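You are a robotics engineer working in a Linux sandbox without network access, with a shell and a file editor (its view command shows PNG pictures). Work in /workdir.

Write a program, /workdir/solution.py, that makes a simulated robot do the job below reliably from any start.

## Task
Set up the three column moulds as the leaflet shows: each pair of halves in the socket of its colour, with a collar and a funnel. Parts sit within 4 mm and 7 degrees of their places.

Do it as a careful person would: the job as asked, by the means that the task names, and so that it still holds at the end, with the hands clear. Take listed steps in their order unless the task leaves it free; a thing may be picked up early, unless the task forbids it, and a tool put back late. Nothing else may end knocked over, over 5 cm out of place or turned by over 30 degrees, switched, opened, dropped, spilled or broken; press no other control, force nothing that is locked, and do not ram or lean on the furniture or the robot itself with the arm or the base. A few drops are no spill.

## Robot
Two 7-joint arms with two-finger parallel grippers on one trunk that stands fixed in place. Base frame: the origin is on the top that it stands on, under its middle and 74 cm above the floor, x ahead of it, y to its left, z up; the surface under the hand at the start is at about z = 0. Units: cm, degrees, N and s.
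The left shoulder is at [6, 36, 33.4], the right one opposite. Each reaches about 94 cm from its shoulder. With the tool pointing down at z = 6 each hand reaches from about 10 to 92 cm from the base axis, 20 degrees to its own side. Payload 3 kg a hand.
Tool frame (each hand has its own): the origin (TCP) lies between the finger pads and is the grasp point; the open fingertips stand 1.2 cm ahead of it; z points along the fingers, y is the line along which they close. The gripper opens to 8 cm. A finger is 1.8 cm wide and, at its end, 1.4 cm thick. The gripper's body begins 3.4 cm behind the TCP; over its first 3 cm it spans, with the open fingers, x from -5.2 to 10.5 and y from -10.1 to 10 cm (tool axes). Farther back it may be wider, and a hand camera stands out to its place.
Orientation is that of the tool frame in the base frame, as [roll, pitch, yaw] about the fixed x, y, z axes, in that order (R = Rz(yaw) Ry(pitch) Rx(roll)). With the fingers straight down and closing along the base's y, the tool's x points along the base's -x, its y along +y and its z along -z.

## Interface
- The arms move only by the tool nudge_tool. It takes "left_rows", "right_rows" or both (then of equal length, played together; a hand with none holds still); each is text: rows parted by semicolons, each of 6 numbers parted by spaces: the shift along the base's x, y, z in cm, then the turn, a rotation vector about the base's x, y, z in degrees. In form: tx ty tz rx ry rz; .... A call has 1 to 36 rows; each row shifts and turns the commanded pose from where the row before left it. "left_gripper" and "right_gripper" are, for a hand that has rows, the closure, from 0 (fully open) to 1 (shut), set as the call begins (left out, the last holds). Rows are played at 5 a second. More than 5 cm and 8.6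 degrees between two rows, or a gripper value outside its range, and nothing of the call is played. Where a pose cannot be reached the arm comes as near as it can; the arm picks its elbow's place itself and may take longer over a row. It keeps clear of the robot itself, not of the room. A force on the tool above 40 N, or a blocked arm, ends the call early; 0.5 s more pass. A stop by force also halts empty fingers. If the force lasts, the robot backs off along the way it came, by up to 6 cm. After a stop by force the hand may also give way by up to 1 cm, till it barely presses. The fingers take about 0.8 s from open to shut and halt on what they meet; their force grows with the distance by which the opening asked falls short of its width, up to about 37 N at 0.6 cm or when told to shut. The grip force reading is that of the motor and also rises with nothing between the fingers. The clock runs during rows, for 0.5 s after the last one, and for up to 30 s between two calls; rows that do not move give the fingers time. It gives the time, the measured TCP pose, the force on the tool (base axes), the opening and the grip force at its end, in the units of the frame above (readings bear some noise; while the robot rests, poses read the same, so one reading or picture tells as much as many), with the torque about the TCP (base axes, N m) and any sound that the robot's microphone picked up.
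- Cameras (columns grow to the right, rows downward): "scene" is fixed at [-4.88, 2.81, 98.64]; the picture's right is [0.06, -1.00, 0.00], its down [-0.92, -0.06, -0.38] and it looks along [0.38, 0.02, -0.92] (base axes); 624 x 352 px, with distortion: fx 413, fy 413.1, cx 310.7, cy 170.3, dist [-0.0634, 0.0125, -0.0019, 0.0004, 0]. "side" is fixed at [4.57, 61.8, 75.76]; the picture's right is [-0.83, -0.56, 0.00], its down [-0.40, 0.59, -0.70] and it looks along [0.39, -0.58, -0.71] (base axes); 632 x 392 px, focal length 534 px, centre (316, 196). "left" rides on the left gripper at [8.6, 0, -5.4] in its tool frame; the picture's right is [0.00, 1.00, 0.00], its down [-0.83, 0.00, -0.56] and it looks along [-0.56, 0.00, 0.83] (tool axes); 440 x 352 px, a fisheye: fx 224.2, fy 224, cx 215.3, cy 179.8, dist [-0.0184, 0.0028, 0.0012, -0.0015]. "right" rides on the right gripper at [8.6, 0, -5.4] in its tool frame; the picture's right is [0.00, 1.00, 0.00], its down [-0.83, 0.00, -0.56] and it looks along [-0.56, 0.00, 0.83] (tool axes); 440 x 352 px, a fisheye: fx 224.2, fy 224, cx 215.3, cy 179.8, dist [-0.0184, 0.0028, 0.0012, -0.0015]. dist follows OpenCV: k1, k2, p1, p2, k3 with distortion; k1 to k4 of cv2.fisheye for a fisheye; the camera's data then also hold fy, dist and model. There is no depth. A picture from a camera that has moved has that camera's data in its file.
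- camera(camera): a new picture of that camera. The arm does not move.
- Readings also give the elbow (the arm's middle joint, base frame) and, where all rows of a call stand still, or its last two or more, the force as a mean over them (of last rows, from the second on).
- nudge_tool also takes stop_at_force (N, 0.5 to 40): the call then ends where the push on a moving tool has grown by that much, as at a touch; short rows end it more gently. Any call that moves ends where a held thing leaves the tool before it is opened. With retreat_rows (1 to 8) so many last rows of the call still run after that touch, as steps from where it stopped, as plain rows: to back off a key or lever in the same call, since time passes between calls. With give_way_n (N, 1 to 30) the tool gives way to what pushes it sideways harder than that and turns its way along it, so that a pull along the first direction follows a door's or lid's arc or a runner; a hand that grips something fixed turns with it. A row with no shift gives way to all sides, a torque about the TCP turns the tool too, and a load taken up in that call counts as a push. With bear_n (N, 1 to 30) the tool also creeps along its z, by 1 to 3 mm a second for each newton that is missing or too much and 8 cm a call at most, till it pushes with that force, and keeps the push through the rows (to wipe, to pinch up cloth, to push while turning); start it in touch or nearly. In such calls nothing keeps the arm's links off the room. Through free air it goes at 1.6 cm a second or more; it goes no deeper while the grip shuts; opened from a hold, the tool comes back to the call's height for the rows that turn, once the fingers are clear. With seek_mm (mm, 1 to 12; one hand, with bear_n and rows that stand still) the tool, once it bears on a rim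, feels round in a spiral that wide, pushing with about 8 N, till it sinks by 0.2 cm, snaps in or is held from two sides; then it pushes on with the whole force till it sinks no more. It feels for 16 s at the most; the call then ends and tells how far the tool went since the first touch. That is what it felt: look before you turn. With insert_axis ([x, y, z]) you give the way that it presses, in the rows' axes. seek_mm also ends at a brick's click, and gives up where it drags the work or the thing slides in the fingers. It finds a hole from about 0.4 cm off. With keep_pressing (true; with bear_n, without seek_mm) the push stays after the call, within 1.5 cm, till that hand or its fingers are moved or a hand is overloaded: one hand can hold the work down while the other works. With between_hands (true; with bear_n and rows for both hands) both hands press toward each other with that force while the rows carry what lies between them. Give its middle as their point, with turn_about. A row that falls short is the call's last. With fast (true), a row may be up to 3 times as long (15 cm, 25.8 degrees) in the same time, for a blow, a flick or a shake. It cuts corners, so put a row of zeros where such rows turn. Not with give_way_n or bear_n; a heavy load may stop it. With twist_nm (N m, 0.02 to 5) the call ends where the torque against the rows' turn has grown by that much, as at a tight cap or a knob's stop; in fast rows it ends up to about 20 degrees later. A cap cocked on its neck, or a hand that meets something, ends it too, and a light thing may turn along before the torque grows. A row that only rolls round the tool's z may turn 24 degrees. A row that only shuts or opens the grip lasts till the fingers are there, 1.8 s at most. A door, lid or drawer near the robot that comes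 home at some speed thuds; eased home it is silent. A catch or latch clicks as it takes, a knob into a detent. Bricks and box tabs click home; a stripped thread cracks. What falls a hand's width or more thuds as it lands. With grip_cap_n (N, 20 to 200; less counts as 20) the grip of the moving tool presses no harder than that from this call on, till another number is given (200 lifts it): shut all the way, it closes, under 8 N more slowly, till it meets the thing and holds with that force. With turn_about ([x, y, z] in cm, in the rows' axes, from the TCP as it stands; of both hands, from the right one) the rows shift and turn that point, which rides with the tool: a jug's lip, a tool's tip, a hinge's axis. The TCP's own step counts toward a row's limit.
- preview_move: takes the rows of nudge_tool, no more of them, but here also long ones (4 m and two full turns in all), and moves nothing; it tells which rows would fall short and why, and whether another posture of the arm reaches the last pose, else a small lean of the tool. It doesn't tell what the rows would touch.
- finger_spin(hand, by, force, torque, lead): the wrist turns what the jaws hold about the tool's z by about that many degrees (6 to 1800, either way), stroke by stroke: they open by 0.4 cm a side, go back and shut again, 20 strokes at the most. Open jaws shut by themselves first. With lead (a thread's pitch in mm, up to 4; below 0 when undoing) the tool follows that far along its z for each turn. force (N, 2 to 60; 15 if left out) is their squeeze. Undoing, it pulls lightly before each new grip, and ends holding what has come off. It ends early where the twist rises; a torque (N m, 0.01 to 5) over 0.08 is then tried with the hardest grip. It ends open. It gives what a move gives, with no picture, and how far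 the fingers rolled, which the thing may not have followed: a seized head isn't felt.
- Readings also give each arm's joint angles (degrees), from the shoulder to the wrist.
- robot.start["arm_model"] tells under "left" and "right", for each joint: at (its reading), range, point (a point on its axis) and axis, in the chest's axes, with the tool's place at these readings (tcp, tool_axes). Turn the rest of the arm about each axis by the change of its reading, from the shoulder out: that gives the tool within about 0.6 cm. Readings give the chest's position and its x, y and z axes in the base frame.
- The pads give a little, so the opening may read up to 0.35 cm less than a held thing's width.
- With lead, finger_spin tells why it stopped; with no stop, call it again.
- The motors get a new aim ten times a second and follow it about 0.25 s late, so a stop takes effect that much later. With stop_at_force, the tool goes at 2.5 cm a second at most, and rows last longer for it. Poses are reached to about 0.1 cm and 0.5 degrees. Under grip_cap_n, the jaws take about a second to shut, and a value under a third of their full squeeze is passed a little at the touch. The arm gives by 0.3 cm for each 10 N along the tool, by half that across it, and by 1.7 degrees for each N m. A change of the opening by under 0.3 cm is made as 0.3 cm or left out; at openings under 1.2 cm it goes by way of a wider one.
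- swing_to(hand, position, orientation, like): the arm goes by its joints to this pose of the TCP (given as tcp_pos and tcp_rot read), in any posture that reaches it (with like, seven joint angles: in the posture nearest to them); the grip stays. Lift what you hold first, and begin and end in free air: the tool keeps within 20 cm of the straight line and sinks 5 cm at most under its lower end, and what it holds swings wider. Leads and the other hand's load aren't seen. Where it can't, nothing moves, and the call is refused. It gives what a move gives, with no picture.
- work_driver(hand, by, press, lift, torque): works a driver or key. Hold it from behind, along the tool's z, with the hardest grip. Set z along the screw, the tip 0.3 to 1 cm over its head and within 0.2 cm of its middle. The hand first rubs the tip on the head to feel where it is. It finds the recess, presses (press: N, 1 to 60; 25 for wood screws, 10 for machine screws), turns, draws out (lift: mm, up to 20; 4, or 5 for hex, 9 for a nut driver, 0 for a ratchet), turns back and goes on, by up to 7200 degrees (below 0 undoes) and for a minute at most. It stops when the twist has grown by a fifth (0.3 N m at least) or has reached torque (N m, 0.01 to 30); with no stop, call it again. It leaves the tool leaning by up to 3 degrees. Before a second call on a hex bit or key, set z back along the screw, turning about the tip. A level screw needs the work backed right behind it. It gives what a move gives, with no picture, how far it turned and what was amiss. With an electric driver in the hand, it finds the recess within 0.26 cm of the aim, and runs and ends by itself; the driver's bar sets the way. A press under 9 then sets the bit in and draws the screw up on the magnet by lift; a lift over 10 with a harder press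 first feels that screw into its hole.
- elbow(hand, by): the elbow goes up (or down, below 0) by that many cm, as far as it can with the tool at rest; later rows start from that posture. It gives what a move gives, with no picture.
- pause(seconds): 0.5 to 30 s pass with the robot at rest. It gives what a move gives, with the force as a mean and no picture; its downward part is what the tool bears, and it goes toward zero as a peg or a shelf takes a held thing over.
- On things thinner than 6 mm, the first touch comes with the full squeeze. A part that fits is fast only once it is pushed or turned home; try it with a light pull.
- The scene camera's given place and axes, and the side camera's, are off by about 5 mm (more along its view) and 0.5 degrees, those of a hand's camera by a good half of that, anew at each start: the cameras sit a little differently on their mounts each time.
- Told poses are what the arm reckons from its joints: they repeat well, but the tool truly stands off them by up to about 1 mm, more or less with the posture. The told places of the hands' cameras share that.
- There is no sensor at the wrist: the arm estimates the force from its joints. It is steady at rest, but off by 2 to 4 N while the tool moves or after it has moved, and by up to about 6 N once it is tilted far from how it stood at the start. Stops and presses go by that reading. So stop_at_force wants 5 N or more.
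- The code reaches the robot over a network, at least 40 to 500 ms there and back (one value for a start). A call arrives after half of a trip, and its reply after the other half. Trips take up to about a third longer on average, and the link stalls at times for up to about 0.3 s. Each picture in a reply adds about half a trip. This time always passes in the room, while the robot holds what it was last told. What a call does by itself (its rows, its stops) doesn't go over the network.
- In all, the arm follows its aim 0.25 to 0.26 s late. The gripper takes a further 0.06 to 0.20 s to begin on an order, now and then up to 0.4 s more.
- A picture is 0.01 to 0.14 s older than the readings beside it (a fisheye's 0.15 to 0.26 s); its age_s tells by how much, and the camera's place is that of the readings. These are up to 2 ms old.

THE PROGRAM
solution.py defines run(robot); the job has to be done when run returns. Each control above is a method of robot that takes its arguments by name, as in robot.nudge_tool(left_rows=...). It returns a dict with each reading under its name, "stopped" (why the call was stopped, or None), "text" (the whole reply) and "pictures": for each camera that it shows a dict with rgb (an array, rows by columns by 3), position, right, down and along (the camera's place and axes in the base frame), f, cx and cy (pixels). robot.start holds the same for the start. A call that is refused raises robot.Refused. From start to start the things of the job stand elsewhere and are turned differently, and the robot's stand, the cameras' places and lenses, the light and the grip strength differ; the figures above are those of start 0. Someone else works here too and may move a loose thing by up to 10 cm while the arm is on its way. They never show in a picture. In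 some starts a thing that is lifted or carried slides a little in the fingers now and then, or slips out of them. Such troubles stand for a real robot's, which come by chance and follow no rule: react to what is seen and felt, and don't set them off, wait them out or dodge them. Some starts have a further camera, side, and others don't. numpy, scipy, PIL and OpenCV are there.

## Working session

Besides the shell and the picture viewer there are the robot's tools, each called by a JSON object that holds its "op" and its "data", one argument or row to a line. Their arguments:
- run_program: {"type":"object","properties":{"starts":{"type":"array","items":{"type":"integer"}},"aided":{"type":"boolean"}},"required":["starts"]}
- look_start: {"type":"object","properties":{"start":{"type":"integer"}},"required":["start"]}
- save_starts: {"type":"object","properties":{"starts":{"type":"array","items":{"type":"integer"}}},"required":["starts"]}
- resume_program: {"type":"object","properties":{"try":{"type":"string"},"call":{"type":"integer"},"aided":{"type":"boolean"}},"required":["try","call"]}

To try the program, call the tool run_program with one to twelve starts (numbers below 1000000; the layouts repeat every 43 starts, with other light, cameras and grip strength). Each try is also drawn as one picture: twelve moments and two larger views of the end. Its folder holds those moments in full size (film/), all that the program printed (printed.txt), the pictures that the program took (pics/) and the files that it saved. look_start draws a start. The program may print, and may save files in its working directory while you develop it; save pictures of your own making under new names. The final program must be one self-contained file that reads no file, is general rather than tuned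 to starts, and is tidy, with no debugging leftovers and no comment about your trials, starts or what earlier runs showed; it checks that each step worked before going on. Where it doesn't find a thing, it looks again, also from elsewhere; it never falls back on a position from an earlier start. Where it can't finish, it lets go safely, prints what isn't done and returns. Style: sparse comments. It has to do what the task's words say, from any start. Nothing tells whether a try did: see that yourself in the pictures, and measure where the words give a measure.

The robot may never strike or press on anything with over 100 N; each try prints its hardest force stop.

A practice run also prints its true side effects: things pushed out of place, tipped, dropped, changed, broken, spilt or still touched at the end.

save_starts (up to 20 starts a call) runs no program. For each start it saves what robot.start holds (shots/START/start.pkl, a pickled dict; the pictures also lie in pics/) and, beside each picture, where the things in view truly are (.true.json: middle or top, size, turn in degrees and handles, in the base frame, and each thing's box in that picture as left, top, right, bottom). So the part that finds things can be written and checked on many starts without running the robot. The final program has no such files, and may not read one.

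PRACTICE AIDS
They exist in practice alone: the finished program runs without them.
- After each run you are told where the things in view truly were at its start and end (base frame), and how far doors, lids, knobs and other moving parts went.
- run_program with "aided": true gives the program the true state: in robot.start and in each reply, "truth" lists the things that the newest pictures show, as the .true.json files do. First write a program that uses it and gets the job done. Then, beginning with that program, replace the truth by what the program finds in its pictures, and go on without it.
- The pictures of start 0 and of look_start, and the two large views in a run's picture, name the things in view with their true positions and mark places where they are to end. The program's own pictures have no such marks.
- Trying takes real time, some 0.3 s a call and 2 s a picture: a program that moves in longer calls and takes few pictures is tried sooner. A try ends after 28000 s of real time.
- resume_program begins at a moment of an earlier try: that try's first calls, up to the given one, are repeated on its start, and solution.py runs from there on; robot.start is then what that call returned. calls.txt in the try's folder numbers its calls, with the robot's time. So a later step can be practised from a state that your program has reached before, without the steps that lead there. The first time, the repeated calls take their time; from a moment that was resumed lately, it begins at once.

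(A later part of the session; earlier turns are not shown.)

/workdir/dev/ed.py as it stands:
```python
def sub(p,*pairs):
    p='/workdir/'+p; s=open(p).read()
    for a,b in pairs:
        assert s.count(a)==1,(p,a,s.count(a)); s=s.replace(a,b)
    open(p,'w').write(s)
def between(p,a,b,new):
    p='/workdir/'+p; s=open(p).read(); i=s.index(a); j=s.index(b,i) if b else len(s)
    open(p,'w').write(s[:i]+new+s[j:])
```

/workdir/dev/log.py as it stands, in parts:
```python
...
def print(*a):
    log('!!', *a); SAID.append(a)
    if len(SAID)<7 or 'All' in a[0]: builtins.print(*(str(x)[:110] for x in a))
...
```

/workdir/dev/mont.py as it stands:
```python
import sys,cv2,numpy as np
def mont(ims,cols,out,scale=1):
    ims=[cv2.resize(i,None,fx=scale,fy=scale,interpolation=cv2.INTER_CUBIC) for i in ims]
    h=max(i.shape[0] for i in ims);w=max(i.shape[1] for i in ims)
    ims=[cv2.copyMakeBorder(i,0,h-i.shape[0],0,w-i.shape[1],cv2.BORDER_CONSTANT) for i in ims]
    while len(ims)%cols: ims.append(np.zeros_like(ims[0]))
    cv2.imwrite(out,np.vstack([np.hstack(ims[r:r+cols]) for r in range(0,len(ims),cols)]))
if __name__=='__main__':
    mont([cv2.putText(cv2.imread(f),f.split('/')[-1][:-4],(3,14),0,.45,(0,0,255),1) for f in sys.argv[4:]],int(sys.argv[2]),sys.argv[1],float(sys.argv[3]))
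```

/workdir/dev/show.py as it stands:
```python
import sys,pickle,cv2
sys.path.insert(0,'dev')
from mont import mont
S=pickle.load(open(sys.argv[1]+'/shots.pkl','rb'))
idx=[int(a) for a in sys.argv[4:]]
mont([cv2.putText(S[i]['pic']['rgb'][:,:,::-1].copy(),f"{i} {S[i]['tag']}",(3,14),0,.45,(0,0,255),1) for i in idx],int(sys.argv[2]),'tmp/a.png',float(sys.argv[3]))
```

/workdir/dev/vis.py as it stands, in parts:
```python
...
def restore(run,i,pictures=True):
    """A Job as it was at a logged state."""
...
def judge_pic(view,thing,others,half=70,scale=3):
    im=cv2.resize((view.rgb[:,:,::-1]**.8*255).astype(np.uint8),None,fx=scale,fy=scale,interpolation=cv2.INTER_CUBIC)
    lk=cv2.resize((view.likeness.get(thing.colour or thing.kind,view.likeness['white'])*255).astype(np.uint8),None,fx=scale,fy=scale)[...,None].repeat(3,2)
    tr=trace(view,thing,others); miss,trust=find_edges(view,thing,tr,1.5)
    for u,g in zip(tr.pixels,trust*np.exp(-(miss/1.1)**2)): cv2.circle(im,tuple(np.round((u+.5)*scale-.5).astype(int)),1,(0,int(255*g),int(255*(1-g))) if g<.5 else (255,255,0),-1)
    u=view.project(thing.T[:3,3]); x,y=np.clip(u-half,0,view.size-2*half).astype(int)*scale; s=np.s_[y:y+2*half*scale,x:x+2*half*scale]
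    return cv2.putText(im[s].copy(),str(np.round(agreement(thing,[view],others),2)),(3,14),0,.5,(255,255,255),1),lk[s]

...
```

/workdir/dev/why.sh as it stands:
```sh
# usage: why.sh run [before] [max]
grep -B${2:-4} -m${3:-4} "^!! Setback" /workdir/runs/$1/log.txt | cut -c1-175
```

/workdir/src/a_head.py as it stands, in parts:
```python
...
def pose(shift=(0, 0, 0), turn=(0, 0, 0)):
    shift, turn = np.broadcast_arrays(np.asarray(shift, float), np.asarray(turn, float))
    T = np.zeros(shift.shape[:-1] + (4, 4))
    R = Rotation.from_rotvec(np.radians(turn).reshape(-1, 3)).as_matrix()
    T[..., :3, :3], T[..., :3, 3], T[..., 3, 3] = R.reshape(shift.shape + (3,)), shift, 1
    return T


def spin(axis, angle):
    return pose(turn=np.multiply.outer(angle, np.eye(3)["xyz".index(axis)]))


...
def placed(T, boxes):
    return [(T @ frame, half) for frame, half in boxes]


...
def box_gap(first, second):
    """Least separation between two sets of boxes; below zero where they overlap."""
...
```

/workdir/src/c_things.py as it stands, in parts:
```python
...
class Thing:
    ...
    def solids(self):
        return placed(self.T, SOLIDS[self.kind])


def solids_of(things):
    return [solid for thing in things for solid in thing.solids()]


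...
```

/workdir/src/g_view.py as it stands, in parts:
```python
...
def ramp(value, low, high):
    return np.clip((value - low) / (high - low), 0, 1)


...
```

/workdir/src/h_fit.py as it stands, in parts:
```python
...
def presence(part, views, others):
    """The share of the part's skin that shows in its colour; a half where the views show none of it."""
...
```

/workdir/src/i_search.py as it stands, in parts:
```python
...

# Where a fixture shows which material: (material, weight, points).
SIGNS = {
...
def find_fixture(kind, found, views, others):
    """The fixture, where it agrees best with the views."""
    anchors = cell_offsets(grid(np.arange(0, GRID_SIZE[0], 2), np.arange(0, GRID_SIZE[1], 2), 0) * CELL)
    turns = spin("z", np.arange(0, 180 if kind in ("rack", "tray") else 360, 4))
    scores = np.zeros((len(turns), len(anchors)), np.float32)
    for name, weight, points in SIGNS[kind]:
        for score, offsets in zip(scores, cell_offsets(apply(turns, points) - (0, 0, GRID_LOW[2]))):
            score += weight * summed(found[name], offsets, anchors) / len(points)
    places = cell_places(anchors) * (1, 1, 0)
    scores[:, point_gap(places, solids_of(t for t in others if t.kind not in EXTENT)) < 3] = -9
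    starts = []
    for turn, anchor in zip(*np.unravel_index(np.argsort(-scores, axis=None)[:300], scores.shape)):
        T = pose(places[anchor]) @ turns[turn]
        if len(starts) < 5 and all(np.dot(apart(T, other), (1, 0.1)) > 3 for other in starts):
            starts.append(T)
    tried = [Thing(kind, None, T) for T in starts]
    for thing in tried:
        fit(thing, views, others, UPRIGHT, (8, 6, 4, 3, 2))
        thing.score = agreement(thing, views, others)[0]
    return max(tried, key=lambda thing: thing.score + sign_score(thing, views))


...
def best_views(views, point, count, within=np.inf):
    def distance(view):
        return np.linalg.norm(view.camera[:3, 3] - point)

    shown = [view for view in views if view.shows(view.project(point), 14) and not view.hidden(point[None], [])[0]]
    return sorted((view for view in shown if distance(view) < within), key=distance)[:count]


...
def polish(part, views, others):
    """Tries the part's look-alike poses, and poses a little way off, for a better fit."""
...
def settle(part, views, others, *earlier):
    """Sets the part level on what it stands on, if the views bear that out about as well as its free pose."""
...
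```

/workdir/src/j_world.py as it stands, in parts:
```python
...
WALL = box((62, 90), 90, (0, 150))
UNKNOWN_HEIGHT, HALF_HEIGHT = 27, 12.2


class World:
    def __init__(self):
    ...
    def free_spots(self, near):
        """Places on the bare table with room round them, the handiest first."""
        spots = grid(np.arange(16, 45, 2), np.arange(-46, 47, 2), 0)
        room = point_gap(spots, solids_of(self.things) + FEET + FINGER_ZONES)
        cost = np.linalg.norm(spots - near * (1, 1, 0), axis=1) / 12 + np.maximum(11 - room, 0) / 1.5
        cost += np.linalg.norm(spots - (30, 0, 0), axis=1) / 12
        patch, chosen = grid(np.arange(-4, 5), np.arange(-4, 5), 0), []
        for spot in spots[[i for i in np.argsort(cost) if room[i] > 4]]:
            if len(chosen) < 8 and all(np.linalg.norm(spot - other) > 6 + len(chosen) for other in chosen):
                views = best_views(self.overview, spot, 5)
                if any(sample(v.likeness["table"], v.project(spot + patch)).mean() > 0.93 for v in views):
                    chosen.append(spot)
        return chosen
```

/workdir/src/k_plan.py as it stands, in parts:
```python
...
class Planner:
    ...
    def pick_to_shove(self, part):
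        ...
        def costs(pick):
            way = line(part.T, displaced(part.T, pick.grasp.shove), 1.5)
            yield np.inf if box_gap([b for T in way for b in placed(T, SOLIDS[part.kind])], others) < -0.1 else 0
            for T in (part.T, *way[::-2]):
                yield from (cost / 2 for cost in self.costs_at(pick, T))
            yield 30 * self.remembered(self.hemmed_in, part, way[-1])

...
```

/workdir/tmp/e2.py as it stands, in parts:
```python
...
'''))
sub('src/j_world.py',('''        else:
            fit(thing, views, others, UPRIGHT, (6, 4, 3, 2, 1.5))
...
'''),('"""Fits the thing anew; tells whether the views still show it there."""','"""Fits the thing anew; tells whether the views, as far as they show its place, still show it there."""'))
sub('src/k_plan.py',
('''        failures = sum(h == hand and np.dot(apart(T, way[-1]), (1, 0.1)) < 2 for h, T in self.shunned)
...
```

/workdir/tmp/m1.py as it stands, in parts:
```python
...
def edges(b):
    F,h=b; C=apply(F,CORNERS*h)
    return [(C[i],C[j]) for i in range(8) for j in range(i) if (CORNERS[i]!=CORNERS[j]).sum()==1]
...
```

```bash
cd /workdir && python - <<'E'
import sys; sys.path.insert(0,'dev')
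from ed import *
sub('src/i_search.py',
 ('''    turns = spin("z", np.arange(0, 180 if kind in ("rack", "tray") else 360, 4))
''','''    turns = spin("z", np.arange(*FIXTURE_YAWS[kind], 4))
'''),
 ('''# Where a fixture shows which material''','''# Rack and tray look the same from both ends, and the leaflet faces the robot.
FIXTURE_YAWS = {"stand": (0, 360), "rack": (0, 180), "tray": (0, 180), "leaflet": (-130, -48)}
# Where a fixture shows which material'''))
sub('src/j_world.py',
 ("np.arange(-46, 47, 2), 0)","np.arange(-WORK_WIDTH, WORK_WIDTH + 1, 2), 0)"),
 ("UNKNOWN_HEIGHT, HALF_HEIGHT = 27, 12.2\n","UNKNOWN_HEIGHT, HALF_HEIGHT = 27, 12.2\n# Parts are put no farther to either side than this, to keep them off the table's edges.\nWORK_WIDTH = 34\n"))
sub('src/k_plan.py',
 ('''            yield np.inf if box_gap([b for T in way for b in placed(T, SOLIDS[part.kind])], others) < -0.1 else 0
''','''            outward = abs(way[-1][1, 3]) > max(WORK_WIDTH, abs(part.T[1, 3]) + 0.5)
            blocked = box_gap([b for T in way for b in placed(T, SOLIDS[part.kind])], others) < -0.1
            yield np.inf if outward or blocked else 0
'''))
E
sh dev/build.sh; cat tmp/p5.py; for r in 155 161 148 144; do echo == $r; sh dev/why.sh 023_start$r 7 3; done
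```

```text
2036 solution.py
import sys; sys.path.insert(0,'dev')
from plansim import *
for S in map(int,sys.argv[1:]):
    th=clean(S,np.random.default_rng(S)); job=make(th); say=[]; t=time.time()
    try:
        while job.world.undone() and len(say)<18: carry(job,job.world.undone()[0],say)
    except Setback as e: say.append('!! '+str(e))
    odd=[s for s in say if '[' in s or '!!' in s or 'w1.' in s]
    print(S,len(say),f'{time.time()-t:.0f}s',odd[:4],flush=True)
== 155
  feel [26.72, 8.38, 14.75] F[0.3, 0.2, -2.3] gap 4.52 margin 14 stopped in row 19 (right hand): the force on the tool change left [ 0.04 -0.09 -0.55]
  grip 5.7 [26.71, 8.26, 14.74] F[-0.1, 1.2, -2.8] gap 5.73 margin 14  0.1
  shot 134 put_down<work t1036.6 right [26.72, 8.27, 17.87] gap 5.73
  shot 135 put_down<work t1039.2 right [26.72, 8.26, 21.98] gap 5.73
    follow 2  stand [26.74  8.28 -0.02] yaw -92.0 tilt 0.0 s0.85  ERR [ 0.04 -0.02  0.  ] y0.0 true tilt 0
    follow 2  funnel [26.58  8.35 13.19] yaw -1.6 tilt 0.0 s0.66 yellow ERR [-0.12  0.05 -0.01] y0.0 true tilt 0
state 24
!! Setback: no funnel is to be seen for the purple column
== 161
    held yellow half [21.87 28.84 20.46] yaw 90.5 tilt 0.5 s0.77  grasp [0.03 0.87 5.18] ERR [-0.03  0.04 -0.04] y0.5 true tilt 1
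state 10
GOAL yellow [21.64 -1.81  6.71] tilt 0.0 lean 10.0 0.0s
  shot 46 look_at_load<g t414.9 right [21.52, -2.66, 25.59] gap 3.96
    held yellow half [21.6  -1.76 20.43] yaw 176.3 tilt 0.1 s0.72  grasp [0.02 0.9  5.16] ERR [ 0.1  -0.06  0.03] y0.3 true tilt 0
    follow 1  stand [21.79 -0.88  0.01] yaw -3.6 tilt 0.0 s0.80  ERR [0.09 0.02 0.  ] y-0.6 true tilt 0
    track 1 FAILED yellow half [21.86 -0.    6.7 ] yaw -2.9 tilt 0.0 s0.62 yellow [ 0.5  63.16] ERR [ 0.06 -0.   -0.  ] y0.1 true tilt 0
!! Setback: the yellow socket is not as it was
--
    held yellow half [19.16 -6.76 25.02] yaw -30.1 tilt 9.9 s0.73  grasp [0.03 0.84 5.18] ERR [0.06 0.04 0.02] y0.9 true tilt 10
state 12
GOAL yellow [21.68 -1.81  6.71] tilt 0.0 lean 10.0 0.0s
  shot 51 look_at_load<g t450.0 right [21.5, -2.7, 25.58] gap 3.96
    held yellow half [21.57 -1.8  20.41] yaw 176.6 tilt 0.0 s0.77  grasp [0.02 0.9  5.17] ERR [ 0.07 -0.    0.01] y0.6 true tilt 0
    follow 1  stand [21.74 -0.9   0.01] yaw -3.5 tilt 0.0 s0.83  ERR [ 0.04 -0.    0.  ] y-0.5 true tilt 0
    track 1 FAILED yellow half [21.82 -0.06  6.7 ] yaw -2.9 tilt 0.0 s0.62 yellow [ 0.54 63.25] ERR [ 0.02 -0.06 -0.  ] y0.1 true tilt 0
!! Setback: the yellow socket is not as it was
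== 148
PICK ('funnel', 'purple') left funnel [ 22.1  -33.93   1.8 ] yaw -105.2 tilt 63.5 s0.82  w 4.1992365660251725 at [-2.05  0.6   1.81] lean 80.0 28.0 121.1s
  grip 5.099236566025173 [24.52, -35.01, 22.7] F[-1.1, 1.8, -0.7] gap 5.12 margin 55  0.0
  shot 104 pick_up<work t782.5 left [24.52, -35.01, 22.7] gap 5.12
    follow 1  funnel [ 22.14 -33.98   1.74] yaw -105.9 tilt 63.9 s0.80  ERR [0.04 0.02 0.04] y0.0 true tilt 63
  shot 105 pick_up<work t786.3 left [24.41, -35.09, 8.51] gap 5.12
    follow 2  funnel [ 22.16 -33.95   1.82] yaw -94.5 tilt 63.7 s0.71  ERR [0.06 0.05 0.12] y0.0 true tilt 63
  feel [24.05, -34.91, 8.31] F[1.3, -2.0, -0.1] gap 5.12 margin 48  left [-1.18  0.25 -3.88]
!! Setback: the fingers did not get round the funnel
== 144
PICK ('collar', 'green') right collar [34.82 -8.15  2.4 ] yaw 93.8 tilt 0.0 s0.73  w 4.3 at [0.  0.  0.6] lean 0.0 0.0 0.3s
  grip 5.2 [34.84, -8.13, 17.13] F[0.8, 0.1, 0.2] gap 5.12 margin 18  0.0
  shot 64 pick_up<work t512.0 right [34.85, -8.13, 17.13] gap 5.12
    follow 1  collar [34.82 -8.15  2.4 ] yaw 94.5 tilt 0.0 s0.75  ERR [ 0.02  0.05 -0.  ] y0.5 true tilt 0
  shot 65 pick_up<work t515.4 right [34.78, -8.16, 5.4] gap 5.12
    follow 2  collar [34.83 -8.14  2.4 ] yaw 94.2 tilt 0.0 s0.46  ERR [1.03 2.96 0.  ] y-2.8 true tilt 0
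  feel [34.79, -8.19, 4.45] F[0.6, -0.3, 0.2] gap 5.12 margin 20 stopped in row 4 (right hand): the force on the tool changed left [ 0.04  0.05 -1.45]
!! Setback: the fingers did not get round the collar
--
left_ft_force: [-0.3, -1.1, -0.4]
left_moment: [-0.26, -0.08, 0.17]
left_finger_gap: 0.0
left_grasp_force: 17.2
left_joint angles: [60.7, 46.6, 10.6, 81.7, -9.1, 52.2, -16.4]
left_elbow: [18.6, 10.39, 49.22]
right_t
!! Setback: the left hand did not get there: stopped in row 4 (left hand): the held thing left the tool; the commanded pose is now the measured one
```

```bash
cd /workdir && cat src/g_view.py src/h_fit.py
```

```text
# ---------------------------------------------------------------- pictures

def sample(image, pixels):
    """The image at these places, interpolated."""
    flat = pixels.reshape(-1, 2).astype(np.float32)
    padded = np.resize(flat, (len(flat) // 1000 + 1, 1000, 2)) if len(flat) else np.zeros((1, 1, 2), np.float32)
    values = cv2.remap(image, padded, None, cv2.INTER_LINEAR)
    return values.reshape((-1,) + image.shape[2:])[:len(flat)].reshape(pixels.shape[:-1] + image.shape[2:])


def ramp(value, low, high):
    return np.clip((value - low) / (high - low), 0, 1)


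def colour_classes(rgb, table_pixels):
    """How much each pixel looks like each material, from 0 to 1."""
    rgb = cv2.GaussianBlur(rgb, (0, 0), 0.6)
    some = rgb[::4, ::4].reshape(-1, 3)
    grey = np.median(some[(some.min(1) > 0.72 * some.max(1)) & (some.min(1) > 0.15)], 0)
    R, G, B = np.moveaxis(rgb * (grey.mean() / grey), 2, 0)
    a, b = (R - G) / (R + G + B + 0.05), (R / 2 + G / 2 - B) / (R + G + B + 0.05)
    value = np.max([R, G, B], 0)
    plain = sample(np.dstack([value, np.hypot(a, b)]), table_pixels)
    plain = plain[plain[:, 1] < 0.05, 0]
    value = value / (np.median(plain) if len(plain) > 30 else grey.mean())
    classes = {
        "green": ramp(-a, 0.03, 0.08) * ramp(b, 0, 0.04),
        "yellow": ramp(b - 1.85 * a, 0.027, 0.06) * ramp(a, 0, 0.03) * ramp(b, 0.09, 0.13),
        "purple": ramp(a - 0.6 * b, 0.025, 0.06) * ramp(b, 0.06, 0.02) * ramp(a, 0, 0.015),
        "funnel": ramp(a - 0.6 * b, 0.05, 0.1) * ramp(a, 0.11, 0.18)}
    uncoloured = 1 - np.max(list(classes.values()), 0)
    greyish = np.maximum(uncoloured, ramp(value, 0.4, 0.3) * 0.7)
    classes["dark"] = ramp(value, 0.9, 0.5) * greyish
    classes["collar"] = ramp(value, 1.05, 0.75) * greyish
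    classes["wood"] = ramp(b, 0.06, 0.1) * ramp(a, 0.015, 0.035) * ramp(value, 0.5, 0.7) * uncoloured
    classes["white"] = ramp(value, 1.12, 1.3) * ramp(np.hypot(a, b), 0.08, 0.05)
    classes["table"] = ramp(np.hypot(a, b), 0.08, 0.055) * ramp(value, 0.45, 0.6) * ramp(value, 1.45, 1.3)
    return {name: image.astype(np.float32) for name, image in classes.items()}


class Eye:
    """Where a hand's camera sits in the tool frame."""

    def __init__(self, picture, tool):
        told = pose(picture["position"])
        told[:3, :3] = Rotation.from_matrix(np.array([picture[a] for a in ("right", "down", "along")]).T).as_matrix()
        self.T = np.linalg.solve(tool, told)


class View:
    def __init__(self, picture, eye, tool, opening):
        self.eye, self.tool = eye, tool
        self.focal, self.centre = np.array([picture["f"], picture["fy"]]), np.array([picture["cx"], picture["cy"]])
        self.distortion = np.r_[picture["dist"][::-1], 1]
        self.rgb = picture["rgb"].astype(np.float32) / 255
        self.size = np.array(self.rgb.shape[1::-1])
        gripper = placed(tool, finger_boxes(opening) + [box(3.2, 10.2, (-13, -3.4))])
        self.gripper = np.concatenate([apply(frame, CUBE.quads * (half + 0.03)) for frame, half in gripper])
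        table = self.project(np.mgrid[12:42:2, -44:45:2, 0:1].reshape(3, -1).T)
        self.likeness = colour_classes(self.rgb, table[self.shows(table)])

    @property
    def camera(self):
        return self.tool @ self.eye.T

    def cover(self, part):
        """Counts a held part as a piece of the gripper."""
        self.gripper = np.concatenate([self.gripper, apply(part.T, MESHES[part.kind, part.colour].quads)])

    def project(self, points):
        camera = self.camera
        local = (points - camera[:3, 3]) @ camera[:3, :3]
        r = np.hypot(local[..., 0], local[..., 1]) + 1e-9
        angle = np.arctan2(r, local[..., 2]).clip(0, 1.3)
        return local[..., :2] * (angle * np.polyval(self.distortion, angle ** 2) / r)[..., None] * self.focal + self.centre

    def shows(self, pixels, border=4):
        inside = ((pixels > border) & (pixels < self.size - 1 - border)).all(-1)
        return inside & (np.linalg.norm(pixels - self.centre, axis=-1) < self.focal[0] - border)

    def hidden(self, points, things):
        """Which of the points lie behind the gripper or behind a face of the things."""
        origin = self.camera[:3, 3]
        rays = points - origin
        lengths = np.linalg.norm(rays, axis=1)
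        rays = rays / lengths[:, None]
        groups = [self.gripper]
        for thing in things:
            shape, to = MESHES[thing.kind, thing.colour], thing.T[:3, 3] - origin
            if (np.linalg.norm(np.cross(rays, to), axis=1) < shape.radius).any():
                groups.append(apply(thing.T, shape.quads))
        Q = np.concatenate(groups) - origin
        N = np.cross(Q[:, 2] - Q[:, 0], Q[:, 3] - Q[:, 1])
        offset = (N * Q[:, 0]).sum(1)
        Q, N, offset = (a[offset < -1e-6] for a in (Q, N, offset))
        sides = np.cross(np.roll(Q, -1, 1), Q)
        i, j = np.nonzero((rays @ sides[:, 0].T >= -1e-9) & (rays @ sides[:, 2].T >= -1e-9))
        hit = (np.einsum("nk,nsk->ns", rays[i], sides[j][:, 1::2]) >= -1e-9).all(1)
        i, j = i[hit], j[hit]
        depth = offset[j] / np.minimum((rays[i] * N[j]).sum(1), -1e-12)
        return np.bincount(i, depth < lengths[i] - 0.12, len(points)) > 0


def facing(edges, origins):
    """For cameras at origins (thing's axes): which edge points are on the outline, and which on a crease."""
    first, second = (origins @ N.T - (edges.points * N).sum(1) for N in (edges.first, edges.second))
    flat = ~edges.first.any(1)
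    outline = ((first > 0) != (second > 0)) & ~flat
    crease = ((first > 0) | flat) & (second > 0) & ((edges.first * edges.second).sum(1) < 0.88)
    return outline, crease


Trace = namedtuple("Trace", "points pixels normals outline weight")


def trace(view, thing, things):
    """The edge points of the thing that the view shows, with their normals in the picture, pointing outward."""
    edges = MESHES[thing.kind, thing.colour].edges
    outline, crease = facing(edges, np.linalg.solve(thing.T, view.camera[:, 3])[:3])
    points = apply(thing.T, edges.points)
    pixels = view.project(points)
    keep = np.flatnonzero((outline | crease) & view.shows(pixels))
    keep = keep[~view.hidden(points[keep], [thing] + [t for t in things if t is not thing])]
    along, out = (view.project(points[keep] + 0.01 * v[keep] @ thing.T[:3, :3].T) - pixels[keep]
                  for v in (edges.tangents, edges.first + edges.second))
    normals = unit(along)[:, ::-1] * (1, -1)
    normals *= np.where((normals * out).sum(1) < 0, -1, 1)[:, None]
    weight = np.minimum(np.linalg.norm(along, axis=1) * 20, 1)
    return Trace(edges.points[keep], pixels[keep], normals, outline[keep], weight)

# ---------------------------------------------------------------- fitting shapes to pictures

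FREE, RESTING, UPRIGHT = (1, 1, 1, 15, 15, 15), (1, 1, 0.02, 0.15, 0.15, 4), (1, 1, 0.01, 0.01, 0.01, 4)


def find_edges(view, thing, seen, radius):
    """How far along each normal the picture's edge lies, and how much to trust it."""
    steps = np.arange(-radius - 2.5, radius + 2.6, 0.5)
    across = seen.pixels[:, None] + steps[:, None] * seen.normals[:, None]
    beside = (seen.normals[:, ::-1] * (1, -1))[:, None]
    profile = sample(view.rgb, np.stack([across - beside, across, across + beside])).mean(0)
    slope = np.linalg.norm(profile[:, 5:-1] - profile[:, 1:-5] + profile[:, 4:-2] - profile[:, 2:-4], axis=2)
    before, peak, after = slope[:, :-2], slope[:, 1:-1], slope[:, 2:]
    trust = np.clip((peak - 0.035) / 0.1, 0, 1) * (peak >= before) * (peak > after)
    if thing.kind in EXTENT:
        likeness = sample(view.likeness[thing.colour or thing.kind], across)
        trust *= np.maximum(likeness[:, :-8], likeness[:, 2:-6]).clip(0.7 * bool(thing.seat))
    best = (trust * peak ** 0.5 * np.exp(-(steps[4:-4] / (radius + 0.5)) ** 2)).argmax(1)
    before, peak, after, trust = (a[np.arange(len(best)), best] for a in (before, peak, after, trust))
    return steps[4:-4][best] + 0.25 * np.clip((before - after) / np.minimum(before - 2 * peak + after, -1e-9), -1, 1), trust


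def fit(thing, views, others, spread, radii=(4, 2.5, 1.5, 1.5), axes=np.eye(3), eye=None):
    """Moves the thing, and the eye if one is given, so that its edges lie on those in the views.

    spread: how far off its pose may be, as three shifts and three turns along the axes.
    """
    start, eye_start = thing.T, eye.T if eye else None
    basis = np.kron(np.eye(2), axes)
    prior = np.zeros((12, 12))
    prior[:6, :6] = basis @ np.diag(np.power(spread, -2.0)) @ basis.T
    prior[6:, 6:] = np.eye(6) * (4 if eye else 1e9)
    for radius in radii if views else ():
        rows, misses, weights = [], [], []
        for view in views:
            seen = trace(view, thing, others)
            miss, trust = find_edges(view, thing, seen, radius)
            points = apply(thing.T, seen.points)
            pull = ((view.project(points[:, None] + 0.01 * np.eye(3)) - seen.pixels[:, None]) @ seen.normals[..., None])[..., 0] * 100
            turn = [np.radians(np.cross(points - T[:3, 3], pull)) for T in (thing.T, view.camera)]
            rows.append(np.c_[pull, turn[0], -pull @ view.tool[:3, :3], -turn[1] @ view.tool[:3, :3]])
            misses.append(miss)
            weights.append(trust * seen.weight * np.where(seen.outline | (thing.kind == "stand"), 1, 0.5))
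        J, miss, weight = map(np.concatenate, (rows, misses, weights))
        drift = np.concatenate([*difference(start, thing.T), *(difference(eye_start, eye.T) if eye else [np.zeros(6)])])
        step = np.zeros(12)
        for scale in radius * np.array([1, 0.6, 0.4, 0.3]):
            w = weight / (1 + ((miss - J @ step) / scale) ** 2) ** 2 / max(radius / 2, 1) ** 2
            step = np.linalg.solve(J.T @ (J * w[:, None]) + prior, J.T @ (w * miss) - prior @ drift)
        thing.T = displaced(thing.T, step[:3], step[3:6])
        if eye:
            eye.T = displaced(eye.T, step[6:9], step[9:])


def agreement(thing, views, others):
    """The share of the thing's edges that the views bear out, and how many edge points that rests on."""
    hits, total = 0, 1e-6
    for view in views:
        seen = trace(view, thing, others)
        miss, trust = find_edges(view, thing, seen, 1.5)
        weight = seen.weight * np.where(seen.outline | (thing.kind == "stand"), 1, 0.4)
        hits, total = hits + weight @ (trust * np.exp(-(miss / 1.1) ** 2)), total + weight.sum()
    return hits / (total + 5), total


def presence(part, views, others):
    """The share of the part's skin that shows in its colour; a half where the views show none of it."""
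    shape, hits, total = MESHES[part.kind, part.colour], 2, 4
    points, normals = apply(part.T, shape.skin), shape.skin_normals @ part.T[:3, :3].T
    for view in views:
        shown = points[((unit(view.camera[:3, 3] - points) * normals).sum(1) > 0.25) & view.shows(view.project(points))]
        shown = shown[~view.hidden(shown, [part] + [t for t in others if t is not part])]
        hits, total = hits + sample(view.likeness[part.colour or part.kind], view.project(shown)).sum(), total + len(shown)
    return hits / total


def calibrate(eye, stand, views, others, rng):
    """Finds how a camera really sits, from its views of the stand from far and near; gives their agreement."""
    told, seen, results = eye.T, stand.T, []
    for attempt in range(80):
        doubt = min(attempt, 1)
        eye.T = displaced(told, rng.normal(0, 0.4 * doubt, 3))
        stand.T = displaced(seen, rng.normal(0, 0.5 * doubt, 3) * (1, 1, 0))
        for radii in ((10, 8, 6, 4), (4, 3, 2, 1.5, 1.5)):
            fit(stand, views, others, UPRIGHT, radii, eye=eye)
        results.append((agreement(stand, views, others)[0], eye.T, stand.T))
        if results[-1][0] > 0.82:
            break
    score, eye.T, stand.T = max(results, key=lambda result: result[0])
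    return score
```

```bash
cd /workdir && python dev/show.py runs/023_start161 3 1.4 46 51 56; grep -n "^UPDATE" runs/023_start155/log.txt | cut -c1-200
```

```text
18:UPDATE 16 views 69s missing {('funnel', None): 1} hints [array([ 40.1 , -22.24])] 
51:UPDATE 19 views 18s missing {('funnel', None): 1} hints [array([ 40.09, -22.28])] 
84:UPDATE 22 views 10s missing {('funnel', None): 1} hints [array([ 40.09, -22.28])] 
117:UPDATE 25 views 13s missing {('funnel', None): 1} hints [array([ 40.1 , -22.27])] 
150:UPDATE 28 views 12s missing {('funnel', None): 1} hints [array([ 40.1 , -22.27])] 
183:UPDATE 31 views 13s missing {('funnel', None): 1} hints [array([ 40.1 , -22.27])] 
216:UPDATE 34 views 13s missing {('funnel', None): 1} hints [array([ 40.1 , -22.27])] 
249:UPDATE 37 views 13s missing {('funnel', None): 1} hints [array([ 40.1 , -22.27])] 
282:UPDATE 40 views 15s missing {('funnel', None): 1} hints [array([ 40.1 , -22.27])] 
748:UPDATE 3 views 4s missing {} hints [] 
822:UPDATE 3 views 3s missing {} hints [] 
```

View /workdir/tmp/a.png

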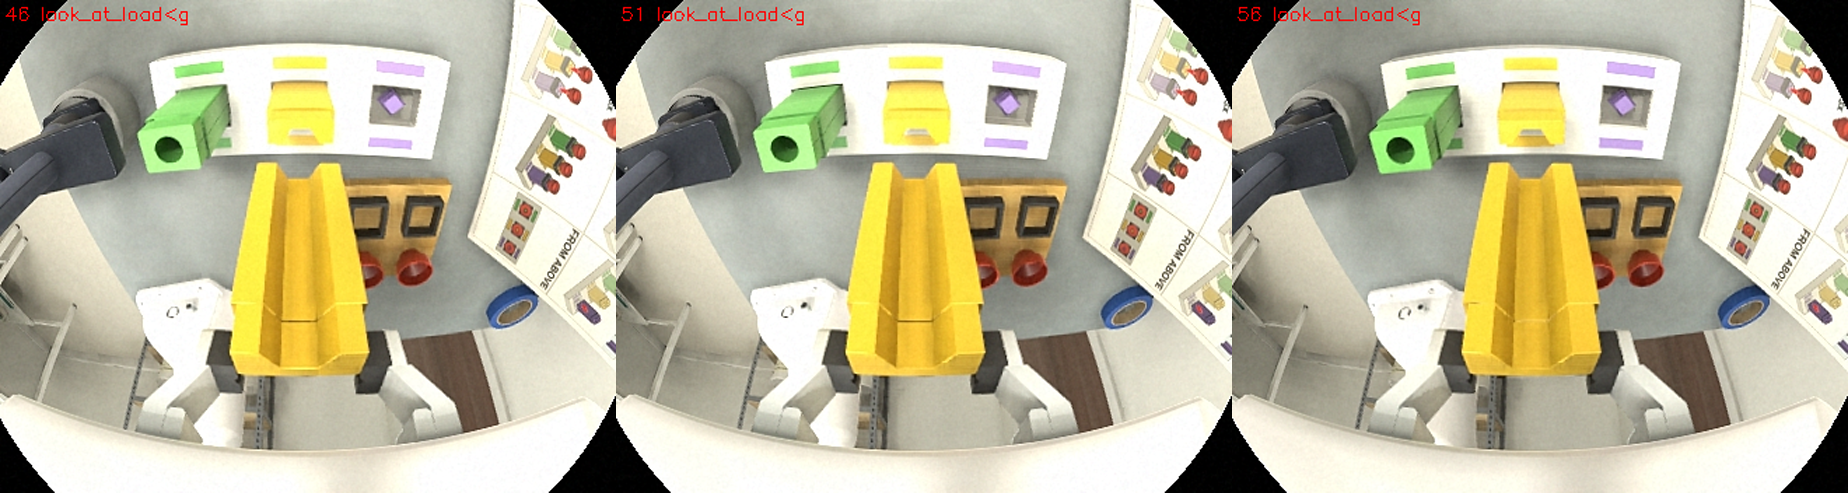

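```bash
cd /workdir && cat > tmp/r1.py <<'E'
import sys; sys.path.insert(0,'dev')
from vis import *
job,views,S=restore('023_start161',10)
v=views[46]
for p in [(215,70),(215,80),(215,90),(200,97),(215,150),(185,150),(215,258),(120,110),(140,85)]:
    print(p,(v.rgb[p[1],p[0]]*255).round(),{k:round(float(x[p[1],p[0]]),2) for k,x in v.likeness.items() if x[p[1],p[0]]>.05})
rgb=cv2.GaussianBlur(v.rgb,(0,0),.6); some = rgb[::4, ::4].reshape(-1, 3)
grey = np.median(some[(some.min(1) > 0.72 * some.max(1)) & (some.min(1) > 0.15)], 0); print(grey*255)
im=np.hstack([v.rgb[:,:,::-1],v.likeness['yellow'][...,None].repeat(3,2),v.likeness['green'][...,None].repeat(3,2)])
cv2.imwrite('tmp/a.png',cv2.resize((im*255).astype(np.uint8),None,fx=1.3,fy=1.3))
E
python tmp/r1.py
```

```text
(215, 70) [253. 254. 101.] {}
(215, 80) [255. 248.  88.] {'yellow': 0.48}
(215, 90) [251. 253.  94.] {}
(200, 97) [255. 255.  94.] {}
(215, 150) [254. 202.  53.] {'yellow': 1.0}
(185, 150) [254. 246.  73.] {'yellow': 0.41}
(215, 258) [253. 210.  58.] {'yellow': 1.0}
(120, 110) [ 56. 104.  44.] {'green': 1.0}
(140, 85) [108. 174.  79.] {'green': 1.0}
[202.92 202.4  188.66]
```

View /workdir/tmp/a.png

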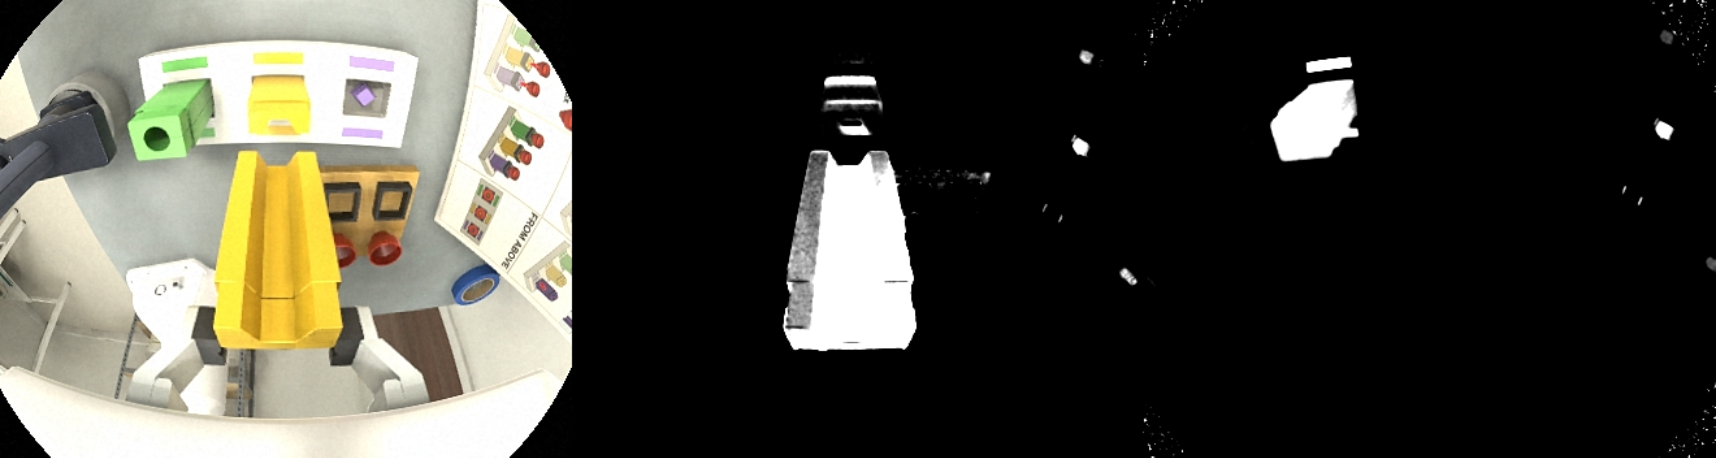

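```bash
cd /workdir && python - <<'E'
import sys; sys.path.insert(0,'dev')
from ed import *
sub('src/g_view.py',
 ('''"yellow": ramp(b - 1.85 * a, 0.027, 0.06) * ramp(a, 0, 0.03) * ramp(b, 0.09, 0.13),''',
  '''"yellow": ramp(b - 1.85 * a, 0.027, 0.06) * np.maximum(ramp(a, 0, 0.03), overexposed) * ramp(b, 0.09, 0.13),'''),
 ('''    value = np.max([R, G, B], 0)
''','''    value, overexposed = np.max([R, G, B], 0), ramp(rgb[..., 0], 0.92, 0.96)
'''))
E
python tmp/r1.py >/dev/null; cp tmp/a.png tmp/b.png; grep -n "funnel \[ *40" runs/023_start155/log.txt | head -3; sed -n 1,17p runs/023_start155/log.txt | cut -c1-100 | head -20; python dev/show.py runs/023_start155 3 1.4 16 17 18
```

```text
764:      funnel [ 40.05 -21.94   2.6 ] yaw -3.9 tilt 0.0 s0.54 
771:PICK ('funnel', 'purple') right funnel [ 40.05 -21.94   2.6 ] yaw -3.9 tilt 0.0 s0.54  w 4.65 at [0.  0.  1.7] lean 0.0 0.0 0.1s
774:    follow 1  funnel [ 40.14 -22.28   2.6 ] yaw -3.8 tilt 0.0 s0.48  ERR [0.04 0.02 0.  ] y0.0 true tilt 0
  shot 0 scan<first_look t15.6 left [30.51, -2.6, 31.95] gap 8.0
  shot 1 scan<first_look t20.7 left [30.52, 2.61, 31.99] gap 8.0
  shot 2 scan<first_look t26.0 left [34.96, -0.02, 32.03] gap 8.0
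  shot 3 scan<first_look t29.9 left [32.99, -27.97, 31.99] gap 8.0
  shot 4 scan<first_look t35.2 left [28.52, -25.36, 31.99] gap 8.0
  shot 5 scan<first_look t47.1 left [28.52, -30.61, 32.01] gap 8.0
  shot 6 scan<first_look t56.4 left [29.76, 8.06, 17.19] gap 8.0
  shot 7 scan<first_look t63.2 left [23.8, 8.25, 17.16] gap 8.0
  shot 8 scan<first_look t75.8 right [30.51, -2.57, 31.96] gap 8.0
  shot 9 scan<first_look t81.1 right [35.03, 0.03, 32.0] gap 8.0
  shot 10 scan<first_look t89.9 right [30.51, 2.57, 32.03] gap 8.0
  shot 11 scan<first_look t95.5 right [28.53, 27.4, 31.99] gap 8.0
  shot 12 scan<first_look t100.8 right [32.95, 30.0, 31.98] gap 8.0
  shot 13 scan<first_look t107.5 right [28.49, 32.62, 31.98] gap 8.0
  shot 14 scan<first_look t113.6 right [29.65, 8.15, 17.17] gap 8.0
  shot 15 scan<first_look t121.2 right [23.68, 8.33, 17.16] gap 8.0
    follow 5  stand [26.7   8.25 -0.  ] yaw -91.9 tilt 0.0 s0.81  ERR [-0.   -0.05  0.  ] y0.1 true 
```

View /workdir/tmp/a.png

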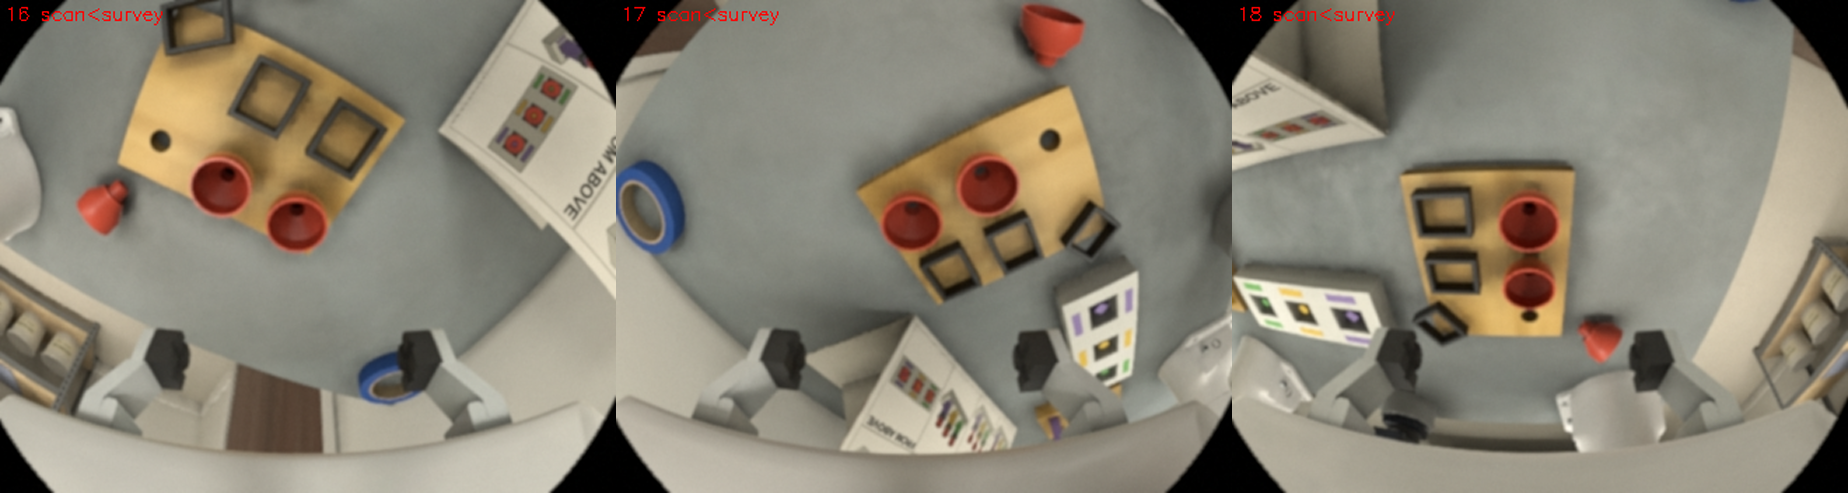

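```bash
cd /workdir && cat > tmp/r2.py <<'E'
import sys; sys.path.insert(0,'dev')
from vis import *
job,views,S=restore('023_start155',0)
w=job.world
print([(str(t),round(t.score,2)) for t in w.things])
f=Thing('funnel',None,pose((40.1,-22.27,2.6)))
near=best_views(views[:19],f.T[:3,3],5)
polish(f,near,w.things); print(f.T[:3,3],f.score); settle(f,near,w.things); print(f.T[:3,3],f.score,presence(f,near,w.things))
print(box_gap(f.solids(),[TABLE]+solids_of(w.things)))
ims=[np.vstack(judge_pic(v,f,w.things,40,4)) for v in near]
cv2.imwrite('tmp/a.png',np.hstack(ims))
E
python tmp/r2.py
```

```text
[('stand', np.float64(0.81)), ('leaflet', np.float64(0.6)), ('tray', np.float64(0.76)), ('rack', np.float64(0.73)), ('green half', np.float64(0.66)), ('green half', np.float64(0.6)), ('yellow half', np.float64(0.63)), ('yellow half', np.float64(0.61)), ('purple half', np.float64(0.62)), ('purple half', np.float64(0.53)), ('collar', np.float64(0.68)), ('collar', np.float64(0.72)), ('collar', np.float64(0.65)), ('funnel', np.float64(0.76)), ('funnel', np.float64(0.47))]
[ 40.1  -22.37   2.16] 0.5593331706020968
[ 40.09 -22.28   2.6 ] 0.49589592987569353 0.9809163
-1.2309365252552182
```

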